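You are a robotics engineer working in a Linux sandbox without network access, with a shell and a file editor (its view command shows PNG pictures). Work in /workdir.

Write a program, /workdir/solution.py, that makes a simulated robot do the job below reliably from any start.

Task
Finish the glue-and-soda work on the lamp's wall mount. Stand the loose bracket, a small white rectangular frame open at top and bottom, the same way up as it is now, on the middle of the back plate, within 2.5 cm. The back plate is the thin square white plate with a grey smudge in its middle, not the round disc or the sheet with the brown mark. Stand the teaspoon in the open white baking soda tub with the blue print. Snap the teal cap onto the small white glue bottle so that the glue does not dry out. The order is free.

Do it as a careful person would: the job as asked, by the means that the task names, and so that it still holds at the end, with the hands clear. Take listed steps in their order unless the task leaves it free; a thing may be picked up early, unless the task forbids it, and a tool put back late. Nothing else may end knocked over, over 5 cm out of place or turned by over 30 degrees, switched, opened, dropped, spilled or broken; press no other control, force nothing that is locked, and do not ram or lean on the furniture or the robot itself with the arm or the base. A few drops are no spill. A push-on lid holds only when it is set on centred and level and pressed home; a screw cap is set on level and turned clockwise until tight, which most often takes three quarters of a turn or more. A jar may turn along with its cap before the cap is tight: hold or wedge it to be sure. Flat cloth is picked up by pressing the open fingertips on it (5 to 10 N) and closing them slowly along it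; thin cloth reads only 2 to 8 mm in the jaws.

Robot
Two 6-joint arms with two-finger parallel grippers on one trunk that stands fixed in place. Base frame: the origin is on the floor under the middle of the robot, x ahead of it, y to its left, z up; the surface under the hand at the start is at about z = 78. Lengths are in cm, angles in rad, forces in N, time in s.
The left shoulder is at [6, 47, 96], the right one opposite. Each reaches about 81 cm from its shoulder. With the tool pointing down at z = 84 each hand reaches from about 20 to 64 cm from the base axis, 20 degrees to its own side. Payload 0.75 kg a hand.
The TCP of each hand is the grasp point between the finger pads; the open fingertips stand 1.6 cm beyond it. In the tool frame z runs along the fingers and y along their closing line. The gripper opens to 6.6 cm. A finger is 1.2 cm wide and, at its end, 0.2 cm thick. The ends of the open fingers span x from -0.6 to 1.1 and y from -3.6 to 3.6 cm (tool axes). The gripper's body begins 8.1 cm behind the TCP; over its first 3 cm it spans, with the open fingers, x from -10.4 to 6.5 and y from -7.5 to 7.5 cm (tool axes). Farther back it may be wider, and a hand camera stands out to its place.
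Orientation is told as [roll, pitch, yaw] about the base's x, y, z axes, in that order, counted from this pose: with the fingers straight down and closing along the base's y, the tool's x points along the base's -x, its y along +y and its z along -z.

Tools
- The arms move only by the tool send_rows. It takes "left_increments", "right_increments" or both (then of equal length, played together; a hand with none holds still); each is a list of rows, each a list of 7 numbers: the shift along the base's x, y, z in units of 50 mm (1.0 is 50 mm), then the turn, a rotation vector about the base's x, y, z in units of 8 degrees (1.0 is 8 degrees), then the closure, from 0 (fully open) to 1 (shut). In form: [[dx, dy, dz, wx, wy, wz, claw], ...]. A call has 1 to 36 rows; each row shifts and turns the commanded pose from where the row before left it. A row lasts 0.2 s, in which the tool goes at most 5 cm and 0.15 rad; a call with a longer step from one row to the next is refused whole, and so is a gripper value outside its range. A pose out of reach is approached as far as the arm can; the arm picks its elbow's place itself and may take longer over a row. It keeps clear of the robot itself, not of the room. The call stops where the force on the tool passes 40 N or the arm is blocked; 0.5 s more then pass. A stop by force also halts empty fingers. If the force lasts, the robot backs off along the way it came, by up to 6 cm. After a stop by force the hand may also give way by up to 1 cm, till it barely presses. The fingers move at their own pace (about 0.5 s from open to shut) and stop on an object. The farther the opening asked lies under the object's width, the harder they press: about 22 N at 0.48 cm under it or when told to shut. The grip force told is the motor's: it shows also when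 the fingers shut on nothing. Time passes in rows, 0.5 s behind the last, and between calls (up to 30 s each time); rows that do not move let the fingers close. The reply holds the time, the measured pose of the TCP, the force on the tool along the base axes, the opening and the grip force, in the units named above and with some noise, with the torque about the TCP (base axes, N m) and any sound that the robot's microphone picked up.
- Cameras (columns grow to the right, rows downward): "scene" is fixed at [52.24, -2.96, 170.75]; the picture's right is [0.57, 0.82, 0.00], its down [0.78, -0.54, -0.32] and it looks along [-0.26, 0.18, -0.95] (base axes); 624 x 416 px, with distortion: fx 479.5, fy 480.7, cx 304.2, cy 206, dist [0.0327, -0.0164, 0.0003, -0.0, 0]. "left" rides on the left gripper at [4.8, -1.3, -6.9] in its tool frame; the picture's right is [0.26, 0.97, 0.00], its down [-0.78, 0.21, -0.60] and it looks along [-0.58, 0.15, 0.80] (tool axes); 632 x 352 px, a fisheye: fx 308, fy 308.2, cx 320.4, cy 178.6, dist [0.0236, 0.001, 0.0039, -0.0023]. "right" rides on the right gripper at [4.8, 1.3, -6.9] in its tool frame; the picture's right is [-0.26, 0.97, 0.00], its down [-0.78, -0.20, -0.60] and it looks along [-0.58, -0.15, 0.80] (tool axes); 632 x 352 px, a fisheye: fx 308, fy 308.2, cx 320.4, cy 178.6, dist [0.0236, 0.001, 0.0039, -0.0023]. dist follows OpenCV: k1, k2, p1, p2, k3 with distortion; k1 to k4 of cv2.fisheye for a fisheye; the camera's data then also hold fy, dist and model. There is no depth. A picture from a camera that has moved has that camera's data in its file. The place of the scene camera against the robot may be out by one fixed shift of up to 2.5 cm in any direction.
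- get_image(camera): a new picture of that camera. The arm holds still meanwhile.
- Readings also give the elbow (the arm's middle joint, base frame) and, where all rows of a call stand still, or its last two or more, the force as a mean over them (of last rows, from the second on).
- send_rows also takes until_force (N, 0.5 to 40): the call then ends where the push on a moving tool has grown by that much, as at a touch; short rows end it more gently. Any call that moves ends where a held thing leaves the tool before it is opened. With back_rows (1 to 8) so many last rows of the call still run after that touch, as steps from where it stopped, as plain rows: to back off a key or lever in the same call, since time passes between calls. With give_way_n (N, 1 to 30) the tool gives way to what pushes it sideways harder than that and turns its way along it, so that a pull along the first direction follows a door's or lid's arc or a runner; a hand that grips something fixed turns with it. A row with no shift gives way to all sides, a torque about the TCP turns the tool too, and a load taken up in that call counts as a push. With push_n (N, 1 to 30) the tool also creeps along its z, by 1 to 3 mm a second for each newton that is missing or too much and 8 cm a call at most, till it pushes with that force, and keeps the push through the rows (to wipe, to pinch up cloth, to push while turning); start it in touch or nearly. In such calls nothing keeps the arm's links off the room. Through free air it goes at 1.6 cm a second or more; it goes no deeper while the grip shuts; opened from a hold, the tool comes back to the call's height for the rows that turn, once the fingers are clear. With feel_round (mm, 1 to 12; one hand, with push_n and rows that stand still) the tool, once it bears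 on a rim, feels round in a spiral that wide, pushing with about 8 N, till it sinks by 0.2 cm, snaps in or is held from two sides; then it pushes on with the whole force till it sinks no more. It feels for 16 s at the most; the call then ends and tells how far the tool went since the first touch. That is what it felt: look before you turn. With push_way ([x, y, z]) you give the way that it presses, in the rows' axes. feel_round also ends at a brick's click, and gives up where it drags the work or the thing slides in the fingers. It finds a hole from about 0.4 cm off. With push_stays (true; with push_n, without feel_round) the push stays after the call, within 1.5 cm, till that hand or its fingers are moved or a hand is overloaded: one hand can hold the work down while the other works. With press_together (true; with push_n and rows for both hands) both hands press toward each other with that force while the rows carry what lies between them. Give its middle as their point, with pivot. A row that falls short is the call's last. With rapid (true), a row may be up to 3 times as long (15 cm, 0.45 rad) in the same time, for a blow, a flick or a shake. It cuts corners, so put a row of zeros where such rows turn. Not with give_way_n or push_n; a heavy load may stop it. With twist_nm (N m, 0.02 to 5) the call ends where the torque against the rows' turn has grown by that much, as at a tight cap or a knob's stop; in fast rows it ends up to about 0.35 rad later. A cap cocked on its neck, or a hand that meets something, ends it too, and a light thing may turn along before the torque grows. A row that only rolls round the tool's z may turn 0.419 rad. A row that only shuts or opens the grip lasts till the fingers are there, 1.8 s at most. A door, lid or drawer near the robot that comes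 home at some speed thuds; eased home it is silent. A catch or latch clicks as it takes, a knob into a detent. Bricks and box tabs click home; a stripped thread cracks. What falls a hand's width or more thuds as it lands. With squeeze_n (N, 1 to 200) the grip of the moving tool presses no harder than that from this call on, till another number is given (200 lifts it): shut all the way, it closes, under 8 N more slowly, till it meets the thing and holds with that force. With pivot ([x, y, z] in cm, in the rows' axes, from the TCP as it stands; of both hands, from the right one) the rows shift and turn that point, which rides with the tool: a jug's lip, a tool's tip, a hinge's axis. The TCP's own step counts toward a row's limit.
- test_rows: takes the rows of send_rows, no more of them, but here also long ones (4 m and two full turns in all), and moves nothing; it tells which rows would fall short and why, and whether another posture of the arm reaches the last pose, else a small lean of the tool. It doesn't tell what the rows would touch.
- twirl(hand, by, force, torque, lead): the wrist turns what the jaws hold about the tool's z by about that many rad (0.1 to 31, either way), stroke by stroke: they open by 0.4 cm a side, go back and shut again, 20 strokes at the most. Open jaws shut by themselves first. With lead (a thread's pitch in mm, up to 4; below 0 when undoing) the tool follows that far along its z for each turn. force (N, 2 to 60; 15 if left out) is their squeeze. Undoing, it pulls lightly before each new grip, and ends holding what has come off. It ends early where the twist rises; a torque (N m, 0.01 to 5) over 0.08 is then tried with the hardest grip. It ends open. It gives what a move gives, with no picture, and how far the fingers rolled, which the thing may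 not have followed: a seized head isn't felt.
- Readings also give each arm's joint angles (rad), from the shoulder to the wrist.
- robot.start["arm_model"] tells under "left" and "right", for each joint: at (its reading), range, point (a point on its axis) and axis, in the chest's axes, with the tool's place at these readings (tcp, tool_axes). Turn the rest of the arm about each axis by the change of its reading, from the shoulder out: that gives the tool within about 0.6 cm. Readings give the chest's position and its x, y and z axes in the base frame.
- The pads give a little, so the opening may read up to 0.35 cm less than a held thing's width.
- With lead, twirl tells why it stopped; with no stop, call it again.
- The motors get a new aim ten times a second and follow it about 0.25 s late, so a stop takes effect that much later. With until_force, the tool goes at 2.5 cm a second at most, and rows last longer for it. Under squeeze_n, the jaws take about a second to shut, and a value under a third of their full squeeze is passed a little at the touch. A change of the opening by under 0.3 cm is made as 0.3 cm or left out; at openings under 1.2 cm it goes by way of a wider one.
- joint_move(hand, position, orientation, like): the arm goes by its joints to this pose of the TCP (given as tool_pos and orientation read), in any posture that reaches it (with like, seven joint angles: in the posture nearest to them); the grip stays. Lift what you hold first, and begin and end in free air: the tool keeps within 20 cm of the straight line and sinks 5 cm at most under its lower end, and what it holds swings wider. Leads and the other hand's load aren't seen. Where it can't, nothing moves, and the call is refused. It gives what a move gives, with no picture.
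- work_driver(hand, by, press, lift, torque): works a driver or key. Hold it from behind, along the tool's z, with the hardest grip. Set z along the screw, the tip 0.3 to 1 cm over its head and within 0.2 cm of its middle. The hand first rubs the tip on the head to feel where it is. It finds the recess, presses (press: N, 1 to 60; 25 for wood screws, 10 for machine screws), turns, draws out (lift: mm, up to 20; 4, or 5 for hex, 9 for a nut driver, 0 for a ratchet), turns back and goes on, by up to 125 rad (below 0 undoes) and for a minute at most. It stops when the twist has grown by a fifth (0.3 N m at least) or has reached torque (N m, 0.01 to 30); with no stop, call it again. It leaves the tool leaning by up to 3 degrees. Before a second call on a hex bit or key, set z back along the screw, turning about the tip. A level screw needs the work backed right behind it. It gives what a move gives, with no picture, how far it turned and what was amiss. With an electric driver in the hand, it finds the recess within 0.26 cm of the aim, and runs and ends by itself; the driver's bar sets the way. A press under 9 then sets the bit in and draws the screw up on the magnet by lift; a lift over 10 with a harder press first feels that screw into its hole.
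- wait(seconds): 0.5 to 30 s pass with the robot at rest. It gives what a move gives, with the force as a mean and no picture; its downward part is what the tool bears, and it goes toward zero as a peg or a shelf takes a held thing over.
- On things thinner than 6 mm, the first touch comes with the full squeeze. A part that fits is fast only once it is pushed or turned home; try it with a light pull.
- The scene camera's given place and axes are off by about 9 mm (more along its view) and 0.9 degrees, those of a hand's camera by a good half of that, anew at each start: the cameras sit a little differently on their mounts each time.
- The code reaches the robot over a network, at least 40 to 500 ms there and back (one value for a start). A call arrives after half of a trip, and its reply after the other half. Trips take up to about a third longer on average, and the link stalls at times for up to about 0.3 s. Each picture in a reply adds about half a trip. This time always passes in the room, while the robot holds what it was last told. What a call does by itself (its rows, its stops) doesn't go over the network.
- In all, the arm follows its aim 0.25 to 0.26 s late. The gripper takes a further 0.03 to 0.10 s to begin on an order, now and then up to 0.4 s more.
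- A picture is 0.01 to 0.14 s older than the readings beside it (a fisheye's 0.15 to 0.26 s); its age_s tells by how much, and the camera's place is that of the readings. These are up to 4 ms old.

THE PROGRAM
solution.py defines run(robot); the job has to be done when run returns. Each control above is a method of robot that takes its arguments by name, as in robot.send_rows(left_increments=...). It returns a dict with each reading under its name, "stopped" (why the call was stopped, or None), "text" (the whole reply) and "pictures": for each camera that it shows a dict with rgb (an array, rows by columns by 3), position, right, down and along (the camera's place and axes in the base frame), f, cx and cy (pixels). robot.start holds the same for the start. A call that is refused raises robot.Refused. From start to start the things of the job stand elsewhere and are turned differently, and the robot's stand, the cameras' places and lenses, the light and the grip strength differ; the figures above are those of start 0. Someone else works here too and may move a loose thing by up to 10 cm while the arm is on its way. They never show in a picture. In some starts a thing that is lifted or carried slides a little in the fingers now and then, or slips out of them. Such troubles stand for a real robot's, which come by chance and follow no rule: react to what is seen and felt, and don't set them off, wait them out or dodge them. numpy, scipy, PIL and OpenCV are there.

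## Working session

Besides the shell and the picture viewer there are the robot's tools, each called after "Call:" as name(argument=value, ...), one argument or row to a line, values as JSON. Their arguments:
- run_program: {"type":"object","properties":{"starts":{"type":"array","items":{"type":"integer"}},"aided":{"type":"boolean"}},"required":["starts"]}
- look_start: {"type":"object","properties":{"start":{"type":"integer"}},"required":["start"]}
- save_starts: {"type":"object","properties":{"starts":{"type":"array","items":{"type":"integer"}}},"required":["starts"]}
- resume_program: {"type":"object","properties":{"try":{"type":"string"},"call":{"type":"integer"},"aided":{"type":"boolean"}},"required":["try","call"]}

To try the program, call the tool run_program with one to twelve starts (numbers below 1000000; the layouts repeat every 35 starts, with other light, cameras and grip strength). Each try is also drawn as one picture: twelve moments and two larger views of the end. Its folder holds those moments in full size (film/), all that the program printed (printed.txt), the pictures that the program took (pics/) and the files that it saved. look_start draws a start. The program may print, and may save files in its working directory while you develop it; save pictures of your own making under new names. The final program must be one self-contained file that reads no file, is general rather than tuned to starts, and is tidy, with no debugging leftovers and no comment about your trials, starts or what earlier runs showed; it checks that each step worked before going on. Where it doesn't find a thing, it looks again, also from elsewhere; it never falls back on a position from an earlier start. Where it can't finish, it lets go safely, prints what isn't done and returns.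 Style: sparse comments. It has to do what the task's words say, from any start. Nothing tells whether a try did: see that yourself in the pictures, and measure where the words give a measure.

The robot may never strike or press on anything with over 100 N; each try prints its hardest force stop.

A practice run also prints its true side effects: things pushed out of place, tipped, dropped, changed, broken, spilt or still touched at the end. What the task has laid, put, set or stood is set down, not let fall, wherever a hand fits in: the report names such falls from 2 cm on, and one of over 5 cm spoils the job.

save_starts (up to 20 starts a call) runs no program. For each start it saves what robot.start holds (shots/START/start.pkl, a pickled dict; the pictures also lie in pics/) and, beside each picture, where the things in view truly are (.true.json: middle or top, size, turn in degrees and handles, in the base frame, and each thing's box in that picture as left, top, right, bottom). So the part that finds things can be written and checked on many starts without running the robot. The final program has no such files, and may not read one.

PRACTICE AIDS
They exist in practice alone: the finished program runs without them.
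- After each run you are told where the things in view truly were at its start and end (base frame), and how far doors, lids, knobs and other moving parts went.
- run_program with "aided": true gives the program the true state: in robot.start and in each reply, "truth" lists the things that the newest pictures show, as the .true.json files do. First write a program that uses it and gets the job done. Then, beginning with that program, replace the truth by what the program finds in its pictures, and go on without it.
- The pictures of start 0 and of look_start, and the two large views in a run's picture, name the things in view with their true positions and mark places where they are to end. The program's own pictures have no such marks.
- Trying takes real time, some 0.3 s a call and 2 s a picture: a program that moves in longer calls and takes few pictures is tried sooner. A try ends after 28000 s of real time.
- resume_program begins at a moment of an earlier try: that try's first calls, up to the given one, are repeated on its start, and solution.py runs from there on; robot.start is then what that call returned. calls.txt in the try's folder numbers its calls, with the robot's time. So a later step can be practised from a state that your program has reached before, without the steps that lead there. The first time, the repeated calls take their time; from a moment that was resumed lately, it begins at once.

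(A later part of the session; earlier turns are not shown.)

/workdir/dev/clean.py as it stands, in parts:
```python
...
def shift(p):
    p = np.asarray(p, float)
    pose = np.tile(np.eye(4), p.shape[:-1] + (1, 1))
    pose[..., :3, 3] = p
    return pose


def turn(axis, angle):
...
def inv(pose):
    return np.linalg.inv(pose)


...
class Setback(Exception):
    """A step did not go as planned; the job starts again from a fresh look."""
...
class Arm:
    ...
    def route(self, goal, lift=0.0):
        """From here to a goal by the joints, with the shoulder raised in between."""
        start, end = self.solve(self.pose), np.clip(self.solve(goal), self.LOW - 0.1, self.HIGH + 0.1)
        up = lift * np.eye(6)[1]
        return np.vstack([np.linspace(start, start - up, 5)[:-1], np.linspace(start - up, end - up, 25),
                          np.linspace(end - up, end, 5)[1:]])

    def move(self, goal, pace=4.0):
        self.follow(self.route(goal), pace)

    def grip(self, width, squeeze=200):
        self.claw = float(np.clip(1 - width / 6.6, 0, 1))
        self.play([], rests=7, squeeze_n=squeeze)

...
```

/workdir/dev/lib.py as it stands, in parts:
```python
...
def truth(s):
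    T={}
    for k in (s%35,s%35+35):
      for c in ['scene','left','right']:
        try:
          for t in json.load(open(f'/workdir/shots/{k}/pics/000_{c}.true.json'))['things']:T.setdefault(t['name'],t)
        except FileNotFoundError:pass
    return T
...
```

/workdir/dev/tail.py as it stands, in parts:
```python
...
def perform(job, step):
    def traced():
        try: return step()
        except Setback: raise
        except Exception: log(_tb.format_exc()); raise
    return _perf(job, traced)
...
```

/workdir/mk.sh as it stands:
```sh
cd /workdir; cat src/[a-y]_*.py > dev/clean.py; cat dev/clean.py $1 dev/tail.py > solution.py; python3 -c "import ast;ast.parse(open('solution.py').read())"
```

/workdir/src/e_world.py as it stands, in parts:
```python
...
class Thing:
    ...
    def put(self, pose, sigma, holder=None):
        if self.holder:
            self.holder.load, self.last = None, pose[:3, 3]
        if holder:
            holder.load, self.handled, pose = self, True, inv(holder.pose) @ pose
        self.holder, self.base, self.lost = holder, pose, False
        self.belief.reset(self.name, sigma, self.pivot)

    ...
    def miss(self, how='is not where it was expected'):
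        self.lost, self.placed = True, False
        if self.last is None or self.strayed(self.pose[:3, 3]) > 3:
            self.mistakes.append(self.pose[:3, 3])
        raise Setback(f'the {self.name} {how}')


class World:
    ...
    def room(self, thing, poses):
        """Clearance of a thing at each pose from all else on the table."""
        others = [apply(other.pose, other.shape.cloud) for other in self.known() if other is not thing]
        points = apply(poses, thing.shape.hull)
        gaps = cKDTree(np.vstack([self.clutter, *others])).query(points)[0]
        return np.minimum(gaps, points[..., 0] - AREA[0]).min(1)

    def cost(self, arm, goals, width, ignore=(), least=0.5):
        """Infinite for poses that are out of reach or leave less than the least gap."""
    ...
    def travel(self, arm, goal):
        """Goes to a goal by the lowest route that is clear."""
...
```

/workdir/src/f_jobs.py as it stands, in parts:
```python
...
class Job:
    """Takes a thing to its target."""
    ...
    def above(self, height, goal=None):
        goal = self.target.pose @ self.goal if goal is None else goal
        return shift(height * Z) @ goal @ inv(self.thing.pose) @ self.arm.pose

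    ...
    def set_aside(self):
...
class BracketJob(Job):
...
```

Call:
run_program(
  starts=[203,200,206,179],
  aided=true,
)

```text
start 203: the program ran to its end; ended at 195 s after 96 calls; force stops 0; side effects: none; picture: runs/027_start203/film.png
truly, at the start (base frame, cm): bracket box middle [33.4, 23.0, 80.0], turned -90.0 degrees; back plate middle [46.7, 7.1, 78.1], turned 164.0 degrees; teaspoon middle [51.9, -18.6, 78.7], turned -171.0 degrees; soda tub middle [49.8, -10.1, 81.5], turned -93.0 degrees; instant glue bottle middle [28.1, -14.9, 82.3], turned -53.0 degrees; glue cap middle [33.0, 5.0, 79.4], turned -90.0 degrees; pipe lamp body middle [60.8, 21.0, 83.6], turned -114.0 degrees; small powder cup middle [62.3, 7.8, 79.6], turned -90.0 degrees
truly, at the end (base frame, cm): bracket box middle [33.4, 23.0, 80.0], turned -90.0 degrees; back plate middle [46.7, 7.1, 78.1], turned 164.0 degrees; teaspoon middle [50.5, -8.2, 83.4], turned -101.0 degrees; soda tub middle [49.8, -10.1, 81.5], turned -93.0 degrees; instant glue bottle middle [28.1, -14.9, 82.3], turned -53.0 degrees; pencil middle [58.7, -63.5, 78.4], turned 4.0 degrees; drawing compass middle [58.2, -68.5, 78.6], turned 0.0 degrees; paper sheet middle [60.5, -45.0, 78.0], its own corners [[49.7, -30.3, 78.0], [50.3, -60.0, 78.0], [71.3, -59.7, 78.0], [70.7, -30.0, 78.0]], 100% lying open
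truly, parts that move: compass leg turns from 0 (shut) to 75 (open) degrees: 12 at the start, 12 to 12 on the way, 12 at the end; kitchen scale tare button slides from 0 (shut) to 2 (open) mm: -0 at the start, -0 to -0 on the way, -0 at the end
stand the teaspoon in the soda tub: forced aside
placed True

start 200: the program ran to its end; ended at 204 s after 104 calls; force stops 0; side effects: none; picture: runs/027_start200/film.png
truly, at the start (base frame, cm): bracket box middle [29.1, 6.1, 80.0], turned -90.0 degrees; back plate middle [40.2, 21.4, 78.1], turned 79.0 degrees; teaspoon middle [46.6, -21.6, 78.7], turned 58.0 degrees; soda tub middle [50.8, -6.9, 81.5], turned 118.0 degrees; instant glue bottle middle [39.7, 3.2, 82.3], turned 135.0 degrees; glue cap middle [33.0, 0.0, 79.4], turned -90.0 degrees; small powder cup middle [62.3, 2.8, 79.6], turned -90.0 degrees; pipe lamp body middle [60.8, 16.0, 83.6], turned -114.0 degrees
truly, at the end (base frame, cm): bracket box middle [29.1, 6.1, 80.0], turned -90.0 degrees; back plate middle [40.2, 21.4, 78.1], turned 79.0 degrees; teaspoon middle [52.9, -7.4, 83.4], turned 167.0 degrees; soda tub middle [50.9, -6.9, 81.5], turned 118.0 degrees; instant glue bottle middle [39.7, 3.2, 82.3], turned 135.0 degrees; paper sheet middle [60.5, -50.0, 78.0], its own corners [[49.7, -35.3, 78.0], [50.3, -65.0, 78.0], [71.3, -64.7, 78.0], [70.7, -35.0, 78.0]], 100% lying open; pencil middle [58.7, -68.5, 78.4], turned 4.0 degrees; drawing compass middle [58.2, -73.5, 78.6], turned 0.0 degrees
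truly, parts that move: kitchen scale tare button slides from 0 (shut) to 2 (open) mm: -0 at the start, -0 to -0 on the way, -0 at the end
stand the teaspoon in the soda tub: forced aside
placed True

start 206: the program ran to its end; ended at 251 s after 111 calls; force stops 0; side effects: none; picture: runs/027_start206/film.png
truly, at the start (base frame, cm): bracket box middle [47.4, 5.6, 80.0], turned -90.0 degrees; back plate middle [42.0, 25.0, 78.1], turned -158.0 degrees; teaspoon middle [55.7, -17.5, 78.7], turned -14.0 degrees; soda tub middle [51.4, -5.0, 81.5], turned -90.0 degrees; instant glue bottle middle [33.3, -4.8, 82.3], turned 6.0 degrees; glue cap middle [38.0, 0.0, 79.4], turned -90.0 degrees; pipe lamp body middle [65.8, 16.0, 83.6], turned -114.0 degrees; small powder cup middle [67.3, 2.8, 79.6], turned -90.0 degrees
truly, at the end (base frame, cm): bracket box middle [47.4, 5.6, 80.0], turned -90.0 degrees; back plate middle [42.0, 25.0, 78.1], turned -158.0 degrees; teaspoon middle [50.7, -2.2, 83.9], turned -78.0 degrees; soda tub middle [51.4, -5.0, 81.5], turned -90.0 degrees; instant glue bottle middle [33.3, -4.8, 82.3], turned 6.0 degrees; marked pipe middle [62.0, 43.0, 84.8], turned -90.0 degrees; top disc middle [60.0, 60.0, 78.1], turned -90.0 degrees
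truly, parts that move: kitchen scale tare button slides from 0 (shut) to 2 (open) mm: -0 at the start, -0 to -0 on the way, -0 at the end
stand the teaspoon in the soda tub: forced aside
stand the teaspoon in the soda tub: the spoon is not where it was expected
placed True

start 179: the program ran to its end; ended at 186 s after 72 calls; force stops 0; side effects: none; picture: runs/027_start179/film.png
truly, at the start (base frame, cm): bracket box middle [31.3, 10.2, 80.0], turned -90.0 degrees; back plate middle [43.8, 23.7, 78.1], turned -26.0 degrees; teaspoon middle [45.7, -20.8, 78.7], turned -50.0 degrees; soda tub middle [44.9, 9.6, 81.5], turned 95.0 degrees; instant glue bottle middle [34.2, 1.1, 82.3], turned 20.0 degrees; glue cap middle [33.0, 5.0, 79.4], turned -90.0 degrees; pipe lamp body middle [60.8, 21.0, 83.6], turned -114.0 degrees; small powder cup middle [62.3, 7.8, 79.6], turned -90.0 degrees; marked pipe middle [57.0, 48.0, 84.8], turned -90.0 degrees; pipe cradle middle [57.0, 48.0, 79.8], turned -90.0 degrees
truly, at the end (base frame, cm): bracket box middle [31.3, 10.2, 80.0], turned -90.0 degrees; back plate middle [43.8, 23.7, 78.1], turned -26.0 degrees; teaspoon middle [43.2, 10.2, 83.3], turned -32.0 degrees; soda tub middle [45.0, 9.7, 81.5], turned 97.0 degrees; instant glue bottle middle [34.2, 1.1, 82.3], turned 20.0 degrees; marked pipe middle [57.0, 48.0, 84.8], turned -90.0 degrees; pipe cradle middle [57.0, 48.0, 79.8], turned -90.0 degrees; top disc middle [55.0, 65.0, 78.1], turned -90.0 degrees; pencil middle [58.6, -63.5, 78.4], turned 4.0 degrees; drawing compass middle [58.1, -68.5, 78.6], turned 0.0 degrees; paper sheet middle [60.5, -45.0, 78.0], its own corners [[49.7, -30.3, 78.0], [50.2, -60.0, 78.0],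 [71.2, -59.7, 78.0], [70.7, -30.0, 78.0]], 100% lying open; compass leg middle [59.6, -70.9, 78.6], turned to 12.0 degrees (shut 0.0, open 75.0)
truly, parts that move: compass leg turns from 0 (shut) to 75 (open) degrees: 12 at the start, 12 to 12 on the way, 12 at the end; kitchen scale tare button slides from 0 (shut) to 2 (open) mm: -0 at the start, -0 to -0 on the way, -0 at the end
stand the teaspoon in the soda tub: the spoon slipped out of the fingers
stand the teaspoon in the soda tub: the spoon slipped out of the fingers
placed True
```

```bash
cd /workdir && for s in 203 200 206 179; do echo == $s; grep -E 'SETBACK|RELAY|ROLL|TRUE|SEEK spoon True|cpu|Error' runs/027_start$s/out.txt | sed 's/  */ /g; s/np.float[0-9]*//g' | cut -c1-100; grep -B1 ROLLED runs/027_start$s/out.txt | grep -o 'relerr.*true'; done
```

```text
== 203
ROLL? left ((0.36), (0.53), 1) [ 52.89 -20.24 81.29] [51.7, -18.7, 81.6]
ROLL? left ((0.25), (0.56), 2) [ 52.89 -19.76 81.56] [51.7, -18.7, 81.6]
ROLLED 0.22
RELAY spoon [ 49. -24. 78.] 135 6.7
SETBACK #40 forced aside
ROLL? left ((0.39), (0.48), 4) [ 49.5 -23.46 81.5 ] [48.7, -22.2, 81.8]
ROLL? left ((-0.02), (0.47), 4) [ 49.89 -23.18 81.77] [48.7, -22.2, 81.8]
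ROLLED 0.22
SEEK spoon True 2 0.56 [51.35 -8.62 83.29] [50.5, -8.2, 83.4]
cpu 37 calls 96
relerr [ 0.19 -0.25  0.05] true
relerr [ 0.05 -0.34 -0.24] true
== 200
ROLL? left ((0.24), (0.54), 3) [ 46. -21.52 81.71] [46.7, -21.8, 82.0]
ROLL? left ((0.08), (0.44), 11) [ 46.36 -21.83 81.99] [46.7, -21.8, 82.0]
ROLLED 0.22
RELAY spoon [ 41. -12. 78.] 90 6.9
SETBACK #40 forced aside
ROLL? left ((0.23), (0.73), 5) [ 42.03 -12.01 81.68] [42.4, -11.8, 81.7]
ROLL? left ((0.21), (0.7), 10) [ 42.51 -12.06 81.96] [42.4, -11.8, 81.7]
ROLLED 0.24
SEEK spoon True 2 0.56 [52.99 -7.66 83.4 ] [52.9, -7.4, 83.4]
cpu 43 calls 104
relerr [-0.42 -0.14 -0.15] true
relerr [-0.16  0.28 -0.19] true
== 206
ROLL? left ((0.42), (1.0), 3) [ 56.63 -18.12 81.57] [55.6, -17.3, 81.8]
ROLL? left ((0.07), (0.45), 11) [ 56.67 -17.65 81.85] [55.6, -17.3, 81.8]
ROLLED 0.22
RELAY spoon [ 53. -20. 78.] 0 5.9
SETBACK #40 forced aside
 TRUE MOVE spoon ([51.9, -18.7, 78.7], 13) -> [48.0, -13.0, 78.7] 13 hand [ 51.24 -21.84 83.77]
SETBACK #56 the spoon is not where it was expected
ROLL? left ((0.53), (0.82), 1) [ 48.77 -13.63 81.59] [48.0, -13.1, 82.0]
ROLL? left ((0.32), (0.69), 0) [ 48.9 -13.1 81.69] [48.0, -13.1, 82.0]
ROLLED 0.22
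SEEK spoon True 2 0.59 [51.5 -2.54 83.81] [50.7, -2.2, 83.9]
cpu 55 calls 111
relerr [ 0.11 -0.14 -0.08] true
relerr [ 0.12 -0.18 -0.16] true
== 179
ROLL? left ((0.41), (0.78), 1) [ 45.13 -21.4 81.87] [45.9, -20.9, 82.1]
ROLL? left ((0.26), (0.72), 2) [ 45.45 -21.04 82.15] [45.9, -20.9, 82.1]
ROLLED 0.23
RELAY spoon [ 45. -16. 78.] -90 7.1
SETBACK #32 the spoon slipped out of the fingers
ROLL? left ((-0.05), (0.5), 4) [ 46.86 -14.78 81.5 ] [47.2, -14.0, 81.8]
ROLL? left ((-0.06), (0.48), 3) [ 47.32 -14.64 81.77] [47.2, -14.0, 81.8]
ROLLED 0.23
SETBACK #62 the spoon slipped out of the fingers
SEEK spoon True 2 0.45 [42.78 9.9 83.22] [43.2, 10.2, 83.3]
cpu 42 calls 72
relerr [-0.58  0.26 -0.17] true
relerr [-0.3   0.09 -0.24] true
```

```bash
cd /workdir && cat > dev/x_chaos.py <<'EOF'

_ap0 = Job.approach
def _aside(j, heights):
    if not getattr(j, 'tried', 0) and j.thing.name != 'spoon':
        j.tried = 1
        j.set_aside(); raise Setback('forced aside')
    return _ap0(j, heights)
Job.approach = _aside
_fo0 = Arm.follow
_CH = {}
def _chaos(a, route, *r, **k):
    rng = _CH.setdefault('rng', np.random.default_rng(int(abs(a.robot.start['left_tool_pos'][0] * 100))))
    if _CH.get('n', 0) < 6 and rng.random() < 0.045:
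        _CH['n'] = _CH.get('n', 0) + 1
        _fo0(a, route[:rng.integers(6, len(route))], *r, **k)
        f = _sys._getframe(1); names = []
        while f and len(names) < 4: names.append(f.f_code.co_name); f = f.f_back
        raise Setback('chaos ' + '<'.join(names))
    return _fo0(a, route, *r, **k)
Arm.follow = _chaos
EOF
sh mk.sh dev/x_chaos.py
```

```text
(no output)
```

Call:
run_program(
  starts=[210,214,221,228,235,238,242],
  aided=true,
)

```text
start 210: the program ran to its end; ended at 592 s after 282 calls; force stops 0; side effects: none; picture: runs/028_start210/film.png
truly, at the start (base frame, cm): bracket box middle [33.5, 30.5, 80.0], turned -90.0 degrees; back plate middle [45.2, 28.6, 78.1], turned -15.0 degrees; teaspoon middle [34.2, -18.7, 78.7], turned 5.0 degrees; soda tub middle [48.6, 7.1, 81.5], turned 48.0 degrees; instant glue bottle middle [34.8, 4.8, 82.3], turned -156.0 degrees; glue cap middle [33.0, 10.0, 79.4], turned -90.0 degrees; pipe lamp body middle [60.8, 26.0, 83.6], turned -114.0 degrees
truly, at the end (base frame, cm): bracket box middle [45.1, 28.7, 80.2], turned -180.0 degrees; back plate middle [45.2, 28.6, 78.1], turned -15.0 degrees; teaspoon middle [49.2, 9.9, 83.8], turned -101.0 degrees; soda tub middle [48.6, 7.1, 81.5], turned 48.0 degrees; instant glue bottle middle [34.8, 4.7, 82.3], turned -157.0 degrees; marked pipe middle [57.0, 53.0, 84.8], turned -90.0 degrees; pipe cradle middle [57.0, 53.0, 79.8], turned -90.0 degrees; drawing compass middle [58.2, -63.5, 78.6], turned 0.0 degrees; pencil middle [58.7, -58.5, 78.4], turned 4.0 degrees; top disc middle [55.0, 70.0, 78.1], turned -90.0 degrees; compass leg middle [59.6, -65.9, 78.6], turned to 12.0 degrees (shut 0.0, open 75.0);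 paper sheet middle [60.5, -40.0, 78.0], its own corners [[49.7, -25.3, 78.0], [50.3, -55.0, 78.0], [71.3, -54.7, 78.0], [70.7, -25.0, 78.0]], 100% lying open
truly, parts that move: compass leg turns from 0 (shut) to 75 (open) degrees: 12 at the start, 12 to 12 on the way, 12 at the end; outer near offcut link turns from -8 (shut) to 19 (open) degrees: 0 at the start, 0 to 0 on the way, 0 at the end; middle near offcut link turns from -8 (shut) to 19 (open) degrees: 0 at the start, 0 to 0 on the way, 0 at the end; inner near offcut link turns from -8 (shut) to 19 (open) degrees: 0 at the start, 0 to 0 on the way, 0 at the end; test lamp switch turns from -12 (shut) to 12 (open) degrees: -12 at the start, -12 to -12 on the way, -12 at the end
stand the bracket on the back plate: the bracket is not where it was expected
stand the bracket on the back plate: chaos _follow<move<pick<carry
stand the bracket on the back plate: chaos _follow<travel<set_aside<_aside
snap the cap onto the glue bottle: forced aside
snap the cap onto the glue bottle: chaos _follow<move<pick<carry
snap the cap onto the glue bottle: chaos _follow<move<pick<carry
stand the teaspoon in the soda tub: chaos _follow<travel<pick<carry
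stand the teaspoon in the soda tub: chaos _follow<travel<overlook<inspect
done: stand the bracket on the back plate
done: snap the cap onto the glue bottle
done: stand the teaspoon in the soda tub

start 214: the program ran to its end; ended at 438 s after 255 calls; force stops 0; side effects: none; picture: runs/028_start214/film.png
truly, at the start (base frame, cm): bracket box middle [31.3, 10.2, 80.0], turned -90.0 degrees; back plate middle [43.8, 23.7, 78.1], turned -26.0 degrees; teaspoon middle [45.7, -20.8, 78.7], turned -50.0 degrees; soda tub middle [44.9, 9.6, 81.5], turned 95.0 degrees; instant glue bottle middle [34.2, 1.1, 82.3], turned 20.0 degrees; glue cap middle [33.0, 5.0, 79.4], turned -90.0 degrees; pipe lamp body middle [60.8, 21.0, 83.6], turned -114.0 degrees; marked pipe middle [57.0, 48.0, 84.8], turned -90.0 degrees; small powder cup middle [62.3, 7.8, 79.6], turned -90.0 degrees; pipe cradle middle [57.0, 48.0, 79.8], turned -90.0 degrees
truly, at the end (base frame, cm): bracket box middle [43.8, 23.6, 80.2], turned 169.0 degrees; back plate middle [43.8, 23.7, 78.1], turned -26.0 degrees; teaspoon middle [45.4, 12.0, 83.6], turned -103.0 degrees; soda tub middle [44.9, 9.7, 81.5], turned 95.0 degrees; instant glue bottle middle [34.1, 1.0, 82.3], turned 21.0 degrees; pencil middle [58.7, -63.5, 78.4], turned 4.0 degrees; drawing compass middle [58.2, -68.5, 78.6], turned 0.0 degrees; paper sheet middle [60.5, -45.0, 78.0], its own corners [[49.7, -30.3, 78.0], [50.3, -60.0, 78.0], [71.3, -59.7, 78.0], [70.7, -30.0, 78.0]], 100% lying open
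truly, parts that move: compass leg turns from 0 (shut) to 75 (open) degrees: 12 at the start, 12 to 12 on the way, 12 at the end; kitchen scale tare button slides from 0 (shut) to 2 (open) mm: -0 at the start, -0 to -0 on the way, -0 at the end
stand the bracket on the back plate: chaos _follow<move<pick<carry
stand the bracket on the back plate: chaos _follow<move<let_go<set_aside
stand the bracket on the back plate: chaos _follow<travel<pick<carry
stand the bracket on the back plate: the bracket is not where it was expected
stand the bracket on the back plate: chaos _follow<travel<overlook<inspect
snap the cap onto the glue bottle: chaos _follow<move<set_aside<_aside
stand the teaspoon in the soda tub: chaos _follow<travel<overlook<inspect
done: stand the bracket on the back plate
done: snap the cap onto the glue bottle
done: stand the teaspoon in the soda tub

start 221: the program ran to its end; ended at 401 s after 242 calls; force stops 0; side effects: none; picture: runs/028_start221/film.png
truly, at the start (base frame, cm): bracket box middle [39.2, 4.6, 80.0], turned -90.0 degrees; back plate middle [44.6, 32.1, 78.1], turned -163.0 degrees; teaspoon middle [38.0, -27.4, 78.7], turned -162.0 degrees; soda tub middle [48.3, -3.9, 81.5], turned 170.0 degrees; instant glue bottle middle [38.3, -5.6, 82.3], turned 75.0 degrees; glue cap middle [33.0, 5.0, 79.4], turned -90.0 degrees; pipe lamp body middle [60.8, 21.0, 83.6], turned -114.0 degrees; small powder cup middle [62.3, 7.8, 79.6], turned -90.0 degrees; marked pipe middle [57.0, 48.0, 84.8], turned -90.0 degrees
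truly, at the end (base frame, cm): bracket box middle [44.6, 32.0, 80.2], turned -133.0 degrees; back plate middle [44.6, 32.1, 78.1], turned -163.0 degrees; teaspoon middle [47.8, -1.1, 83.8], turned -80.0 degrees; soda tub middle [48.3, -3.9, 81.5], turned 170.0 degrees; instant glue bottle middle [38.2, -5.6, 82.3], turned 75.0 degrees; marked pipe middle [57.0, 48.0, 84.8], turned -90.0 degrees; pipe cradle middle [57.0, 48.0, 79.8], turned -90.0 degrees; top disc middle [55.0, 65.0, 78.1], turned -90.0 degrees; pencil middle [58.7, -63.5, 78.4], turned 4.0 degrees; drawing compass middle [58.2, -68.5, 78.6], turned 0.0 degrees; paper sheet middle [60.5, -45.0, 78.0], its own corners [[49.7, -30.3, 78.0], [50.3, -60.0, 78.0], [71.3, -59.7, 78.0], [70.7, -30.0, 78.0]], 100% lying open; compass leg middle [59.6, -70.9, 78.6], turned to 12.0 degrees (shut 0.0, open 75.0)
truly, parts that move: compass leg turns from 0 (shut) to 75 (open) degrees: 12 at the start, 12 to 12 on the way, 12 at the end
stand the bracket on the back plate: chaos _follow<move<set_aside<_aside
snap the cap onto the glue bottle: forced aside
snap the cap onto the glue bottle: chaos _follow<move<deliver<carry
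done: stand the bracket on the back plate
done: snap the cap onto the glue bottle
done: stand the teaspoon in the soda tub

start 228: the program ran to its end; ended at 678 s after 316 calls; force stops 0; side effects: none; picture: runs/028_start228/film.png
truly, at the start (base frame, cm): bracket box middle [27.9, 12.8, 80.0], turned -90.0 degrees; back plate middle [45.8, 24.0, 78.1], turned 8.0 degrees; teaspoon middle [38.4, -33.8, 78.7], turned -134.0 degrees; soda tub middle [57.3, -9.8, 81.5], turned 88.0 degrees; instant glue bottle middle [26.8, -16.0, 82.3], turned 13.0 degrees; glue cap middle [33.0, 5.0, 79.4], turned -90.0 degrees; paper sheet middle [60.5, -45.0, 78.0], its own corners [[49.7, -30.3, 78.0], [50.2, -60.0, 78.0], [71.2, -59.7, 78.0], [70.7, -30.0, 78.0]], 100% lying open; pipe lamp body middle [60.8, 21.0, 83.6], turned -114.0 degrees; small powder cup middle [62.3, 7.8, 79.6], turned -90.0 degrees; eraser middle [74.0, -21.0, 78.6], turned -20.0 degrees; pencil middle [58.6, -63.5, 78.4], turned 4.0 degrees; steel ruler middle [75.0, -48.0, 78.0], turned -92.0 degrees; kitchen scale tare button middle [81.9, -40.5, 79.9], slid to -0.0 (shut 0.0, open 0.2); drawing compass middle [58.1, -68.5, 78.6], turned 0.0 degrees
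truly, at the end (base frame, cm): bracket box middle [45.8, 24.1, 80.2], turned -141.0 degrees; back plate middle [45.8, 24.0, 78.1], turned 8.0 degrees; teaspoon middle [60.0, -8.7, 83.8], turned -159.0 degrees; soda tub middle [57.3, -9.8, 81.5], turned 88.0 degrees; instant glue bottle middle [26.7, -16.0, 82.3], turned 13.0 degrees; marked pipe middle [57.0, 48.0, 84.8], turned -90.0 degrees; pipe cradle middle [57.0, 48.0, 79.8], turned -90.0 degrees; top disc middle [55.0, 65.0, 78.1], turned -90.0 degrees; pencil middle [58.6, -63.5, 78.4], turned 4.0 degrees; drawing compass middle [58.1, -68.5, 78.6], turned 0.0 degrees; glue cap middle [26.7, -16.0, 86.0], turned -141.0 degrees; paper sheet middle [60.5, -45.0, 78.0], its own corners [[49.7, -30.3, 78.0], [50.2, -60.0, 78.0], [71.2, -59.7, 78.0], [70.7, -30.0, 78.0]], 100% lying open; compass leg middle [59.6, -70.9, 78.6], turned to 12.0 degrees (shut 0.0, open 75.0)
truly, parts that move: kitchen scale tare button slides from 0 (shut) to 2 (open) mm: -0 at the start, -0 to -0 on the way, -0 at the end; compass leg turns from 0 (shut) to 75 (open) degrees: 12 at the start, 12 to 12 on the way, 12 at the end; test lamp switch turns from -12 (shut) to 12 (open) degrees: -12 at the start, -12 to -12 on the way, -12 at the end
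stand the bracket on the back plate: the bracket is not where it was expected
stand the bracket on the back plate: chaos _follow<travel<park<survey
stand the bracket on the back plate: chaos _follow<move<pick<carry
stand the bracket on the back plate: chaos _follow<move<pick<carry
stand the bracket on the back plate: chaos _follow<travel<pick<carry
snap the cap onto the glue bottle: chaos _follow<travel<overlook<inspect
snap the cap onto the glue bottle: chaos _follow<move<pick<carry
snap the cap onto the glue bottle: forced aside
stand the bracket on the back plate: forced aside
done: stand the bracket on the back plate
done: snap the cap onto the glue bottle
done: stand the teaspoon in the soda tub

start 235: the program ran to its end; ended at 640 s after 337 calls; force stops 0; side effects: none; picture: runs/028_start235/film.png
truly, at the start (base frame, cm): bracket box middle [29.1, 6.1, 80.0], turned -90.0 degrees; back plate middle [40.2, 21.4, 78.1], turned 79.0 degrees; teaspoon middle [46.6, -21.6, 78.7], turned 58.0 degrees; soda tub middle [50.8, -6.9, 81.5], turned 118.0 degrees; instant glue bottle middle [39.7, 3.2, 82.3], turned 135.0 degrees; glue cap middle [33.0, 0.0, 79.4], turned -90.0 degrees; pipe lamp body middle [60.8, 16.0, 83.6], turned -114.0 degrees; marked pipe middle [57.0, 43.0, 84.8], turned -90.0 degrees; pipe cradle middle [57.0, 43.0, 79.8], turned -90.0 degrees; small powder cup middle [62.3, 2.8, 79.6], turned -90.0 degrees
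truly, at the end (base frame, cm): bracket box middle [40.3, 21.4, 80.2], turned -130.0 degrees; back plate middle [40.2, 21.4, 78.1], turned 79.0 degrees; teaspoon middle [53.6, -6.7, 83.8], turned -169.0 degrees; soda tub middle [50.9, -6.9, 81.5], turned 117.0 degrees; instant glue bottle middle [39.5, 3.2, 82.3], turned 135.0 degrees; marked pipe middle [57.0, 43.0, 84.8], turned -90.0 degrees; top disc middle [55.0, 60.0, 78.1], turned -90.0 degrees; pipe cradle middle [57.0, 43.0, 79.8], turned -90.0 degrees; paper sheet middle [60.5, -50.0, 78.0], its own corners [[49.7, -35.3, 78.0], [50.2, -65.0, 78.0], [71.2, -64.7, 78.0], [70.7, -35.0, 78.0]], 100% lying open; pencil middle [58.6, -68.5, 78.4], turned 4.0 degrees; drawing compass middle [58.1, -73.5, 78.6], turned 0.0 degrees
truly, parts that move: test lamp switch turns from -12 (shut) to 12 (open) degrees: -12 at the start, -12 to -12 on the way, -12 at the end
stand the bracket on the back plate: chaos _follow<travel<overlook<practise
stand the bracket on the back plate: the bracket is not where it was expected
stand the bracket on the back plate: forced aside
snap the cap onto the glue bottle: chaos _follow<move<pick<carry
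snap the cap onto the glue bottle: forced aside
stand the teaspoon in the soda tub: chaos _follow<travel<pick<carry
stand the teaspoon in the soda tub: chaos _follow<move<pick<carry
stand the teaspoon in the soda tub: the spoon slipped out of the fingers
snap the cap onto the glue bottle: chaos _follow<travel<park<overlook
done: stand the bracket on the back plate
done: snap the cap onto the glue bottle
done: stand the teaspoon in the soda tub

start 238: the program ran to its end; ended at 494 s after 275 calls; force stops 0; side effects: none; picture: runs/028_start238/film.png
truly, at the start (base frame, cm): bracket box middle [33.4, 23.0, 80.0], turned -90.0 degrees; back plate middle [46.7, 7.1, 78.1], turned 164.0 degrees; teaspoon middle [51.9, -18.6, 78.7], turned -171.0 degrees; soda tub middle [49.8, -10.1, 81.5], turned -93.0 degrees; instant glue bottle middle [28.1, -14.9, 82.3], turned -53.0 degrees; glue cap middle [33.0, 5.0, 79.4], turned -90.0 degrees; pipe lamp body middle [60.8, 21.0, 83.6], turned -114.0 degrees; small powder cup middle [62.3, 7.8, 79.6], turned -90.0 degrees
truly, at the end (base frame, cm): bracket box middle [46.8, 6.9, 80.2], turned -165.0 degrees; back plate middle [46.7, 7.1, 78.1], turned 164.0 degrees; teaspoon middle [51.9, -12.5, 83.8], turned 148.0 degrees; soda tub middle [50.1, -10.4, 81.5], turned -96.0 degrees; instant glue bottle middle [28.1, -14.9, 82.3], turned -54.0 degrees; marked pipe middle [57.0, 48.0, 84.8], turned -90.0 degrees; pipe cradle middle [57.0, 48.0, 79.8], turned -90.0 degrees; top disc middle [55.0, 65.0, 78.1], turned -90.0 degrees; glue cap middle [28.1, -14.9, 86.0], turned -41.0 degrees; pencil middle [58.6, -63.5, 78.4], turned 4.0 degrees; drawing compass middle [58.1, -68.5, 78.6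], turned 0.0 degrees; paper sheet middle [60.5, -45.0, 78.0], its own corners [[49.7, -30.3, 78.0], [50.2, -60.0, 78.0], [71.2, -59.7, 78.0], [70.7, -30.0, 78.0]], 100% lying open
truly, parts that move: compass leg turns from 0 (shut) to 75 (open) degrees: 12 at the start, 12 to 12 on the way, 12 at the end; test lamp switch turns from -12 (shut) to 12 (open) degrees: -12 at the start, -12 to -12 on the way, -12 at the end; kitchen scale tare button slides from 0 (shut) to 2 (open) mm: -0 at the start, -0 to -0 on the way, -0 at the end
stand the bracket on the back plate: the bracket is not where it was expected
stand the bracket on the back plate: forced aside
stand the bracket on the back plate: chaos _follow<move<approach<_aside
stand the bracket on the back plate: chaos _follow<move<deliver<carry
snap the cap onto the glue bottle: chaos _follow<move<pick<carry
snap the cap onto the glue bottle: forced aside
done: stand the bracket on the back plate
done: snap the cap onto the glue bottle
done: stand the teaspoon in the soda tub

start 242: the program ran to its end; ended at 505 s after 281 calls; force stops 0; side effects: none; picture: runs/028_start242/film.png
truly, at the start (base frame, cm): bracket box middle [31.7, 6.8, 80.0], turned -90.0 degrees; back plate middle [48.2, 27.9, 78.1], turned 109.0 degrees; teaspoon middle [48.8, -12.9, 78.7], turned 128.0 degrees; soda tub middle [53.1, 1.3, 81.5], turned -67.0 degrees; instant glue bottle middle [42.9, -3.6, 82.3], turned -16.0 degrees; glue cap middle [38.0, 5.0, 79.4], turned -90.0 degrees
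truly, at the end (base frame, cm): bracket box middle [48.2, 27.9, 80.2], turned -101.0 degrees; back plate middle [48.2, 27.9, 78.1], turned 109.0 degrees; teaspoon middle [53.7, 4.3, 83.9], turned -100.0 degrees; soda tub middle [53.1, 1.4, 81.5], turned -67.0 degrees; instant glue bottle middle [43.0, -3.7, 82.3], turned -16.0 degrees; marked pipe middle [62.0, 48.0, 84.8], turned -90.0 degrees; pipe cradle middle [62.0, 48.0, 79.8], turned -90.0 degrees; top disc middle [60.0, 65.0, 78.1], turned -90.0 degrees
truly, parts that move: kitchen scale tare button slides from 0 (shut) to 2 (open) mm: -0 at the start, -0 to -0 on the way, -0 at the end
stand the bracket on the back plate: chaos _follow<travel<overlook<inspect
stand the bracket on the back plate: chaos _follow<move<pick<carry
stand the bracket on the back plate: forced aside
snap the cap onto the glue bottle: chaos _follow<travel<pick<carry
snap the cap onto the glue bottle: chaos _follow<move<withdraw<recover
snap the cap onto the glue bottle: forced aside
snap the cap onto the glue bottle: chaos _follow<travel<overlook<inspect
done: stand the bracket on the back plate
done: snap the cap onto the glue bottle
done: stand the teaspoon in the soda tub
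```

```bash
cd /workdir && cat > dev/x_tumble.py <<'EOF'

_ap0 = Job.approach
def _tumble(j, heights):
    if not getattr(j, 'tried', 0):
        j.tried = 1
        w, a = j.world, j.arm
        stops, c = j.stops()
        best = None
        for h in (3, 4, 5, 6):
            for s in (1, -1):
                G = stops @ shift((h + 2) * Z) @ turn(0, s * 1.15) @ shift(-2 * Z)
                k = w.cost(a, G @ inv(j.thing.pose) @ a.pose, 6, [j.thing]) + c + h - 0.3 * np.minimum(w.room(j.thing, stops), 8)
                if best is None or k.min() < best[0]: best = k.min(), G[k.argmin()]
        w.travel(a, j.above(3, best[1])); a.move(j.above(0, best[1]), 1)
        load, a.load = a.load, None
        a.grip(6.6); a.move(shift(7 * Z) @ a.pose @ shift(-4 * Z), 1.5)
        j.thing.put(best[1], np.zeros(6)); j.thing.fallen = True; j.thing.miss('tumbled')
    return _ap0(j, heights)
Job.approach = _tumble

def run(robot):
    world = World(robot); job = BracketJob(world)
    for i in range(7):
        if not job.thing.placed: perform(job, job.attempt)
    perform(job, world.survey); print('placed', job.thing.placed, _R.truth.get('bracket box', {}).get('tilt'))
EOF
sh mk.sh dev/x_tumble.py
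```

```text
(no output)
```

Call:
run_program(
  starts=[140,184,195],
  aided=true,
)

```text
start 140: the program ran to its end; ended at 143 s after 78 calls; force stops 0; side effects: none; picture: runs/029_start140/film.png
truly, at the start (base frame, cm): bracket box middle [33.5, 30.5, 80.0], turned -90.0 degrees; back plate middle [45.2, 28.6, 78.1], turned -15.0 degrees; teaspoon middle [34.2, -18.7, 78.7], turned 5.0 degrees; soda tub middle [48.6, 7.1, 81.5], turned 48.0 degrees; instant glue bottle middle [34.8, 4.8, 82.3], turned -157.0 degrees; glue cap middle [33.0, 10.0, 79.4], turned -90.0 degrees; pipe lamp body middle [60.8, 26.0, 83.6], turned -114.0 degrees; marked pipe middle [57.0, 53.0, 84.8], turned -90.0 degrees; pipe cradle middle [57.0, 53.0, 79.8], turned -90.0 degrees; small powder cup middle [62.3, 12.8, 79.6], turned -90.0 degrees
truly, at the end (base frame, cm): bracket box middle [45.0, 28.5, 80.2], turned 3.0 degrees; back plate middle [45.2, 28.6, 78.1], turned -15.0 degrees; teaspoon middle [34.2, -18.7, 78.7], turned 5.0 degrees; soda tub middle [48.6, 7.1, 81.5], turned 48.0 degrees; instant glue bottle middle [34.8, 4.8, 82.3], turned -157.0 degrees; marked pipe middle [57.0, 53.0, 84.8], turned -90.0 degrees; pipe cradle middle [57.0, 53.0, 79.8], turned -90.0 degrees; drawing compass middle [58.1, -63.5, 78.6], turned 0.0 degrees; pencil middle [58.6, -58.5, 78.4], turned 4.0 degrees; top disc middle [55.0, 70.0, 78.1], turned -90.0 degrees; compass leg middle [59.6, -65.9, 78.6], turned to 12.0 degrees (shut 0.0, open 75.0); paper sheet middle [60.5, -40.0, 78.0], its own corners [[49.7, -25.3, 78.0], [50.2, -55.0, 78.0], [71.2, -54.7, 78.0], [70.7, -25.0, 78.0]], 100% lying open
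truly, parts that move: compass leg turns from 0 (shut) to 75 (open) degrees: 12 at the start, 12 to 12 on the way, 12 at the end
stand the bracket on the back plate: the bracket tumbled
placed True 0

start 184: the program ran to its end; ended at 136 s after 75 calls; force stops 0; side effects: none; picture: runs/029_start184/film.png
truly, at the start (base frame, cm): bracket box middle [32.8, 13.5, 80.0], turned -90.0 degrees; back plate middle [45.3, 28.7, 78.1], turned 120.0 degrees; teaspoon middle [36.0, -26.1, 78.7], turned 143.0 degrees; soda tub middle [53.9, -12.4, 81.5], turned 144.0 degrees; instant glue bottle middle [26.1, 4.9, 82.3], turned 11.0 degrees; glue cap middle [33.0, 5.0, 79.4], turned -90.0 degrees; pipe lamp body middle [60.8, 21.0, 83.6], turned -114.0 degrees; small powder cup middle [62.3, 7.8, 79.6], turned -90.0 degrees
truly, at the end (base frame, cm): bracket box middle [45.3, 28.6, 80.2], turned 91.0 degrees; back plate middle [45.3, 28.7, 78.1], turned 120.0 degrees; teaspoon middle [36.0, -26.1, 78.7], turned 143.0 degrees; soda tub middle [53.9, -12.4, 81.5], turned 144.0 degrees; instant glue bottle middle [26.1, 4.9, 82.3], turned 11.0 degrees; marked pipe middle [57.0, 48.0, 84.8], turned -90.0 degrees; pipe cradle middle [57.0, 48.0, 79.8], turned -90.0 degrees; top disc middle [55.0, 65.0, 78.1], turned -90.0 degrees; pencil middle [58.7, -63.5, 78.4], turned 4.0 degrees; drawing compass middle [58.2, -68.5, 78.6], turned 0.0 degrees; paper sheet middle [60.5, -45.0, 78.0], its own corners [[49.7, -30.3, 78.0], [50.3, -60.0, 78.0], [71.3, -59.7, 78.0], [70.7, -30.0, 78.0]], 100% lying open; compass leg middle [59.6, -70.9, 78.6], turned to 12.0 degrees (shut 0.0, open 75.0)
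truly, parts that move: compass leg turns from 0 (shut) to 75 (open) degrees: 12 at the start, 12 to 12 on the way, 12 at the end; test lamp switch turns from -12 (shut) to 12 (open) degrees: -12 at the start, -12 to -12 on the way, -12 at the end
stand the bracket on the back plate: the bracket tumbled
placed True 0

start 195: the program ran to its end; ended at 180 s after 88 calls; force stops 0; side effects: lamp body tipped; lamp body was pushed out of place; picture: runs/029_start195/film.png
truly, at the start (base frame, cm): bracket box middle [43.8, 18.7, 80.0], turned -90.0 degrees; back plate middle [38.4, 28.8, 78.1], turned -149.0 degrees; teaspoon middle [39.8, -16.6, 78.7], turned 1.0 degrees; soda tub middle [57.4, -9.0, 81.5], turned 142.0 degrees; instant glue bottle middle [26.1, 0.9, 82.3], turned -50.0 degrees; glue cap middle [33.0, 5.0, 79.4], turned -90.0 degrees; pipe lamp body middle [60.8, 21.0, 83.6], turned -114.0 degrees
truly, at the end (base frame, cm): bracket box middle [38.3, 28.9, 80.2], turned -134.0 degrees; back plate middle [38.4, 28.8, 78.1], turned -149.0 degrees; teaspoon middle [39.8, -16.6, 78.7], turned 1.0 degrees; soda tub middle [57.4, -9.0, 81.5], turned 142.0 degrees; instant glue bottle middle [26.1, 0.9, 82.3], turned -50.0 degrees; marked pipe middle [57.0, 48.0, 84.8], turned -90.0 degrees; pipe cradle middle [57.0, 48.0, 79.8], turned -90.0 degrees; top disc middle [55.0, 65.0, 78.1], turned -90.0 degrees; pencil middle [58.7, -63.5, 78.4], turned 4.0 degrees; drawing compass middle [58.2, -68.5, 78.6], turned 0.0 degrees; paper sheet middle [60.5, -45.0, 78.0], its own corners [[49.7, -30.3, 78.0], [50.3, -60.0, 78.0], [71.3, -59.7, 78.0], [70.7, -30.0, 78.0]], 100% lying open; pipe lamp body middle [57.6,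 23.0, 82.3], turned -80.0 degrees; compass leg middle [59.6, -70.9, 78.6], turned to 12.0 degrees (shut 0.0, open 75.0)
truly, parts that move: compass leg turns from 0 (shut) to 75 (open) degrees: 12 at the start, 12 to 12 on the way, 12 at the end; test lamp switch turns from -12 (shut) to 12 (open) degrees: -12 at the start, -12 to -12 on the way, -12 at the end
stand the bracket on the back plate: the bracket is not where it was expected
stand the bracket on the back plate: the bracket tumbled
placed True 0
```

```bash
cd /workdir && for s in 140 184 195; do echo == $s; sed -n '/tumbled/,$p' runs/029_start$s/out.txt | grep -E 'SETBACK|RELAY|PLAN|HUNT|TRUE|SEEK|cpu|Error' | sed 's/  */ /g; s/np.float[0-9]*//g' | cut -c1-125 | head -14; done
```

```text
== 140
SETBACK #33 the bracket tumbled
HUNT bracket [25.73 28.31 78. ] [25.6, 28.4, 80.0]
HUNT bracket [25.6 28.21 78. ] [25.6, 28.4, 80.0]
PLAN bracket left hold 0 [-0.78 0.32 2.19 0. 0.63 0.75] tool z [ 0. 0. -1.] x [-0.04 1. 0. ]
SEEK bracket True 2 0.4 [45. 27.95 80.2 ] [45.0, 28.5, 80.2]
cpu 31 calls 78
== 184
SETBACK #33 the bracket tumbled
HUNT bracket [44.85 4.86 78. ] [45.3, 4.8, 80.0]
HUNT bracket [44.86 4.97 78. ] [45.3, 4.8, 80.0]
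PLAN bracket left hold 0 [-0.89 1.04 0.91 0.24 1.04 -1.04] tool z [ 0.26 0.01 -0.97] x [-0.96 -0.04 -0.26]
SEEK bracket True 2 0.34 [44.78 28.57 80.23] [45.3, 28.6, 80.2]
cpu 30 calls 75
== 195
SETBACK #46 the bracket tumbled
HUNT bracket [50.7 17.79 78. ] [51.5, 16.5, 80.0]
HUNT bracket [50.51 17.68 78. ] [51.5, 16.5, 80.0]
PLAN bracket left hold 0 [-0.59 1.01 0.96 0. 1.18 0.76] tool z [ 0. 0. -1.] x [-0.21 0.98 0. ]
SEEK bracket True 2 0.38 [37.31 29.83 80.22] [38.3, 28.9, 80.2]
cpu 30 calls 88
```

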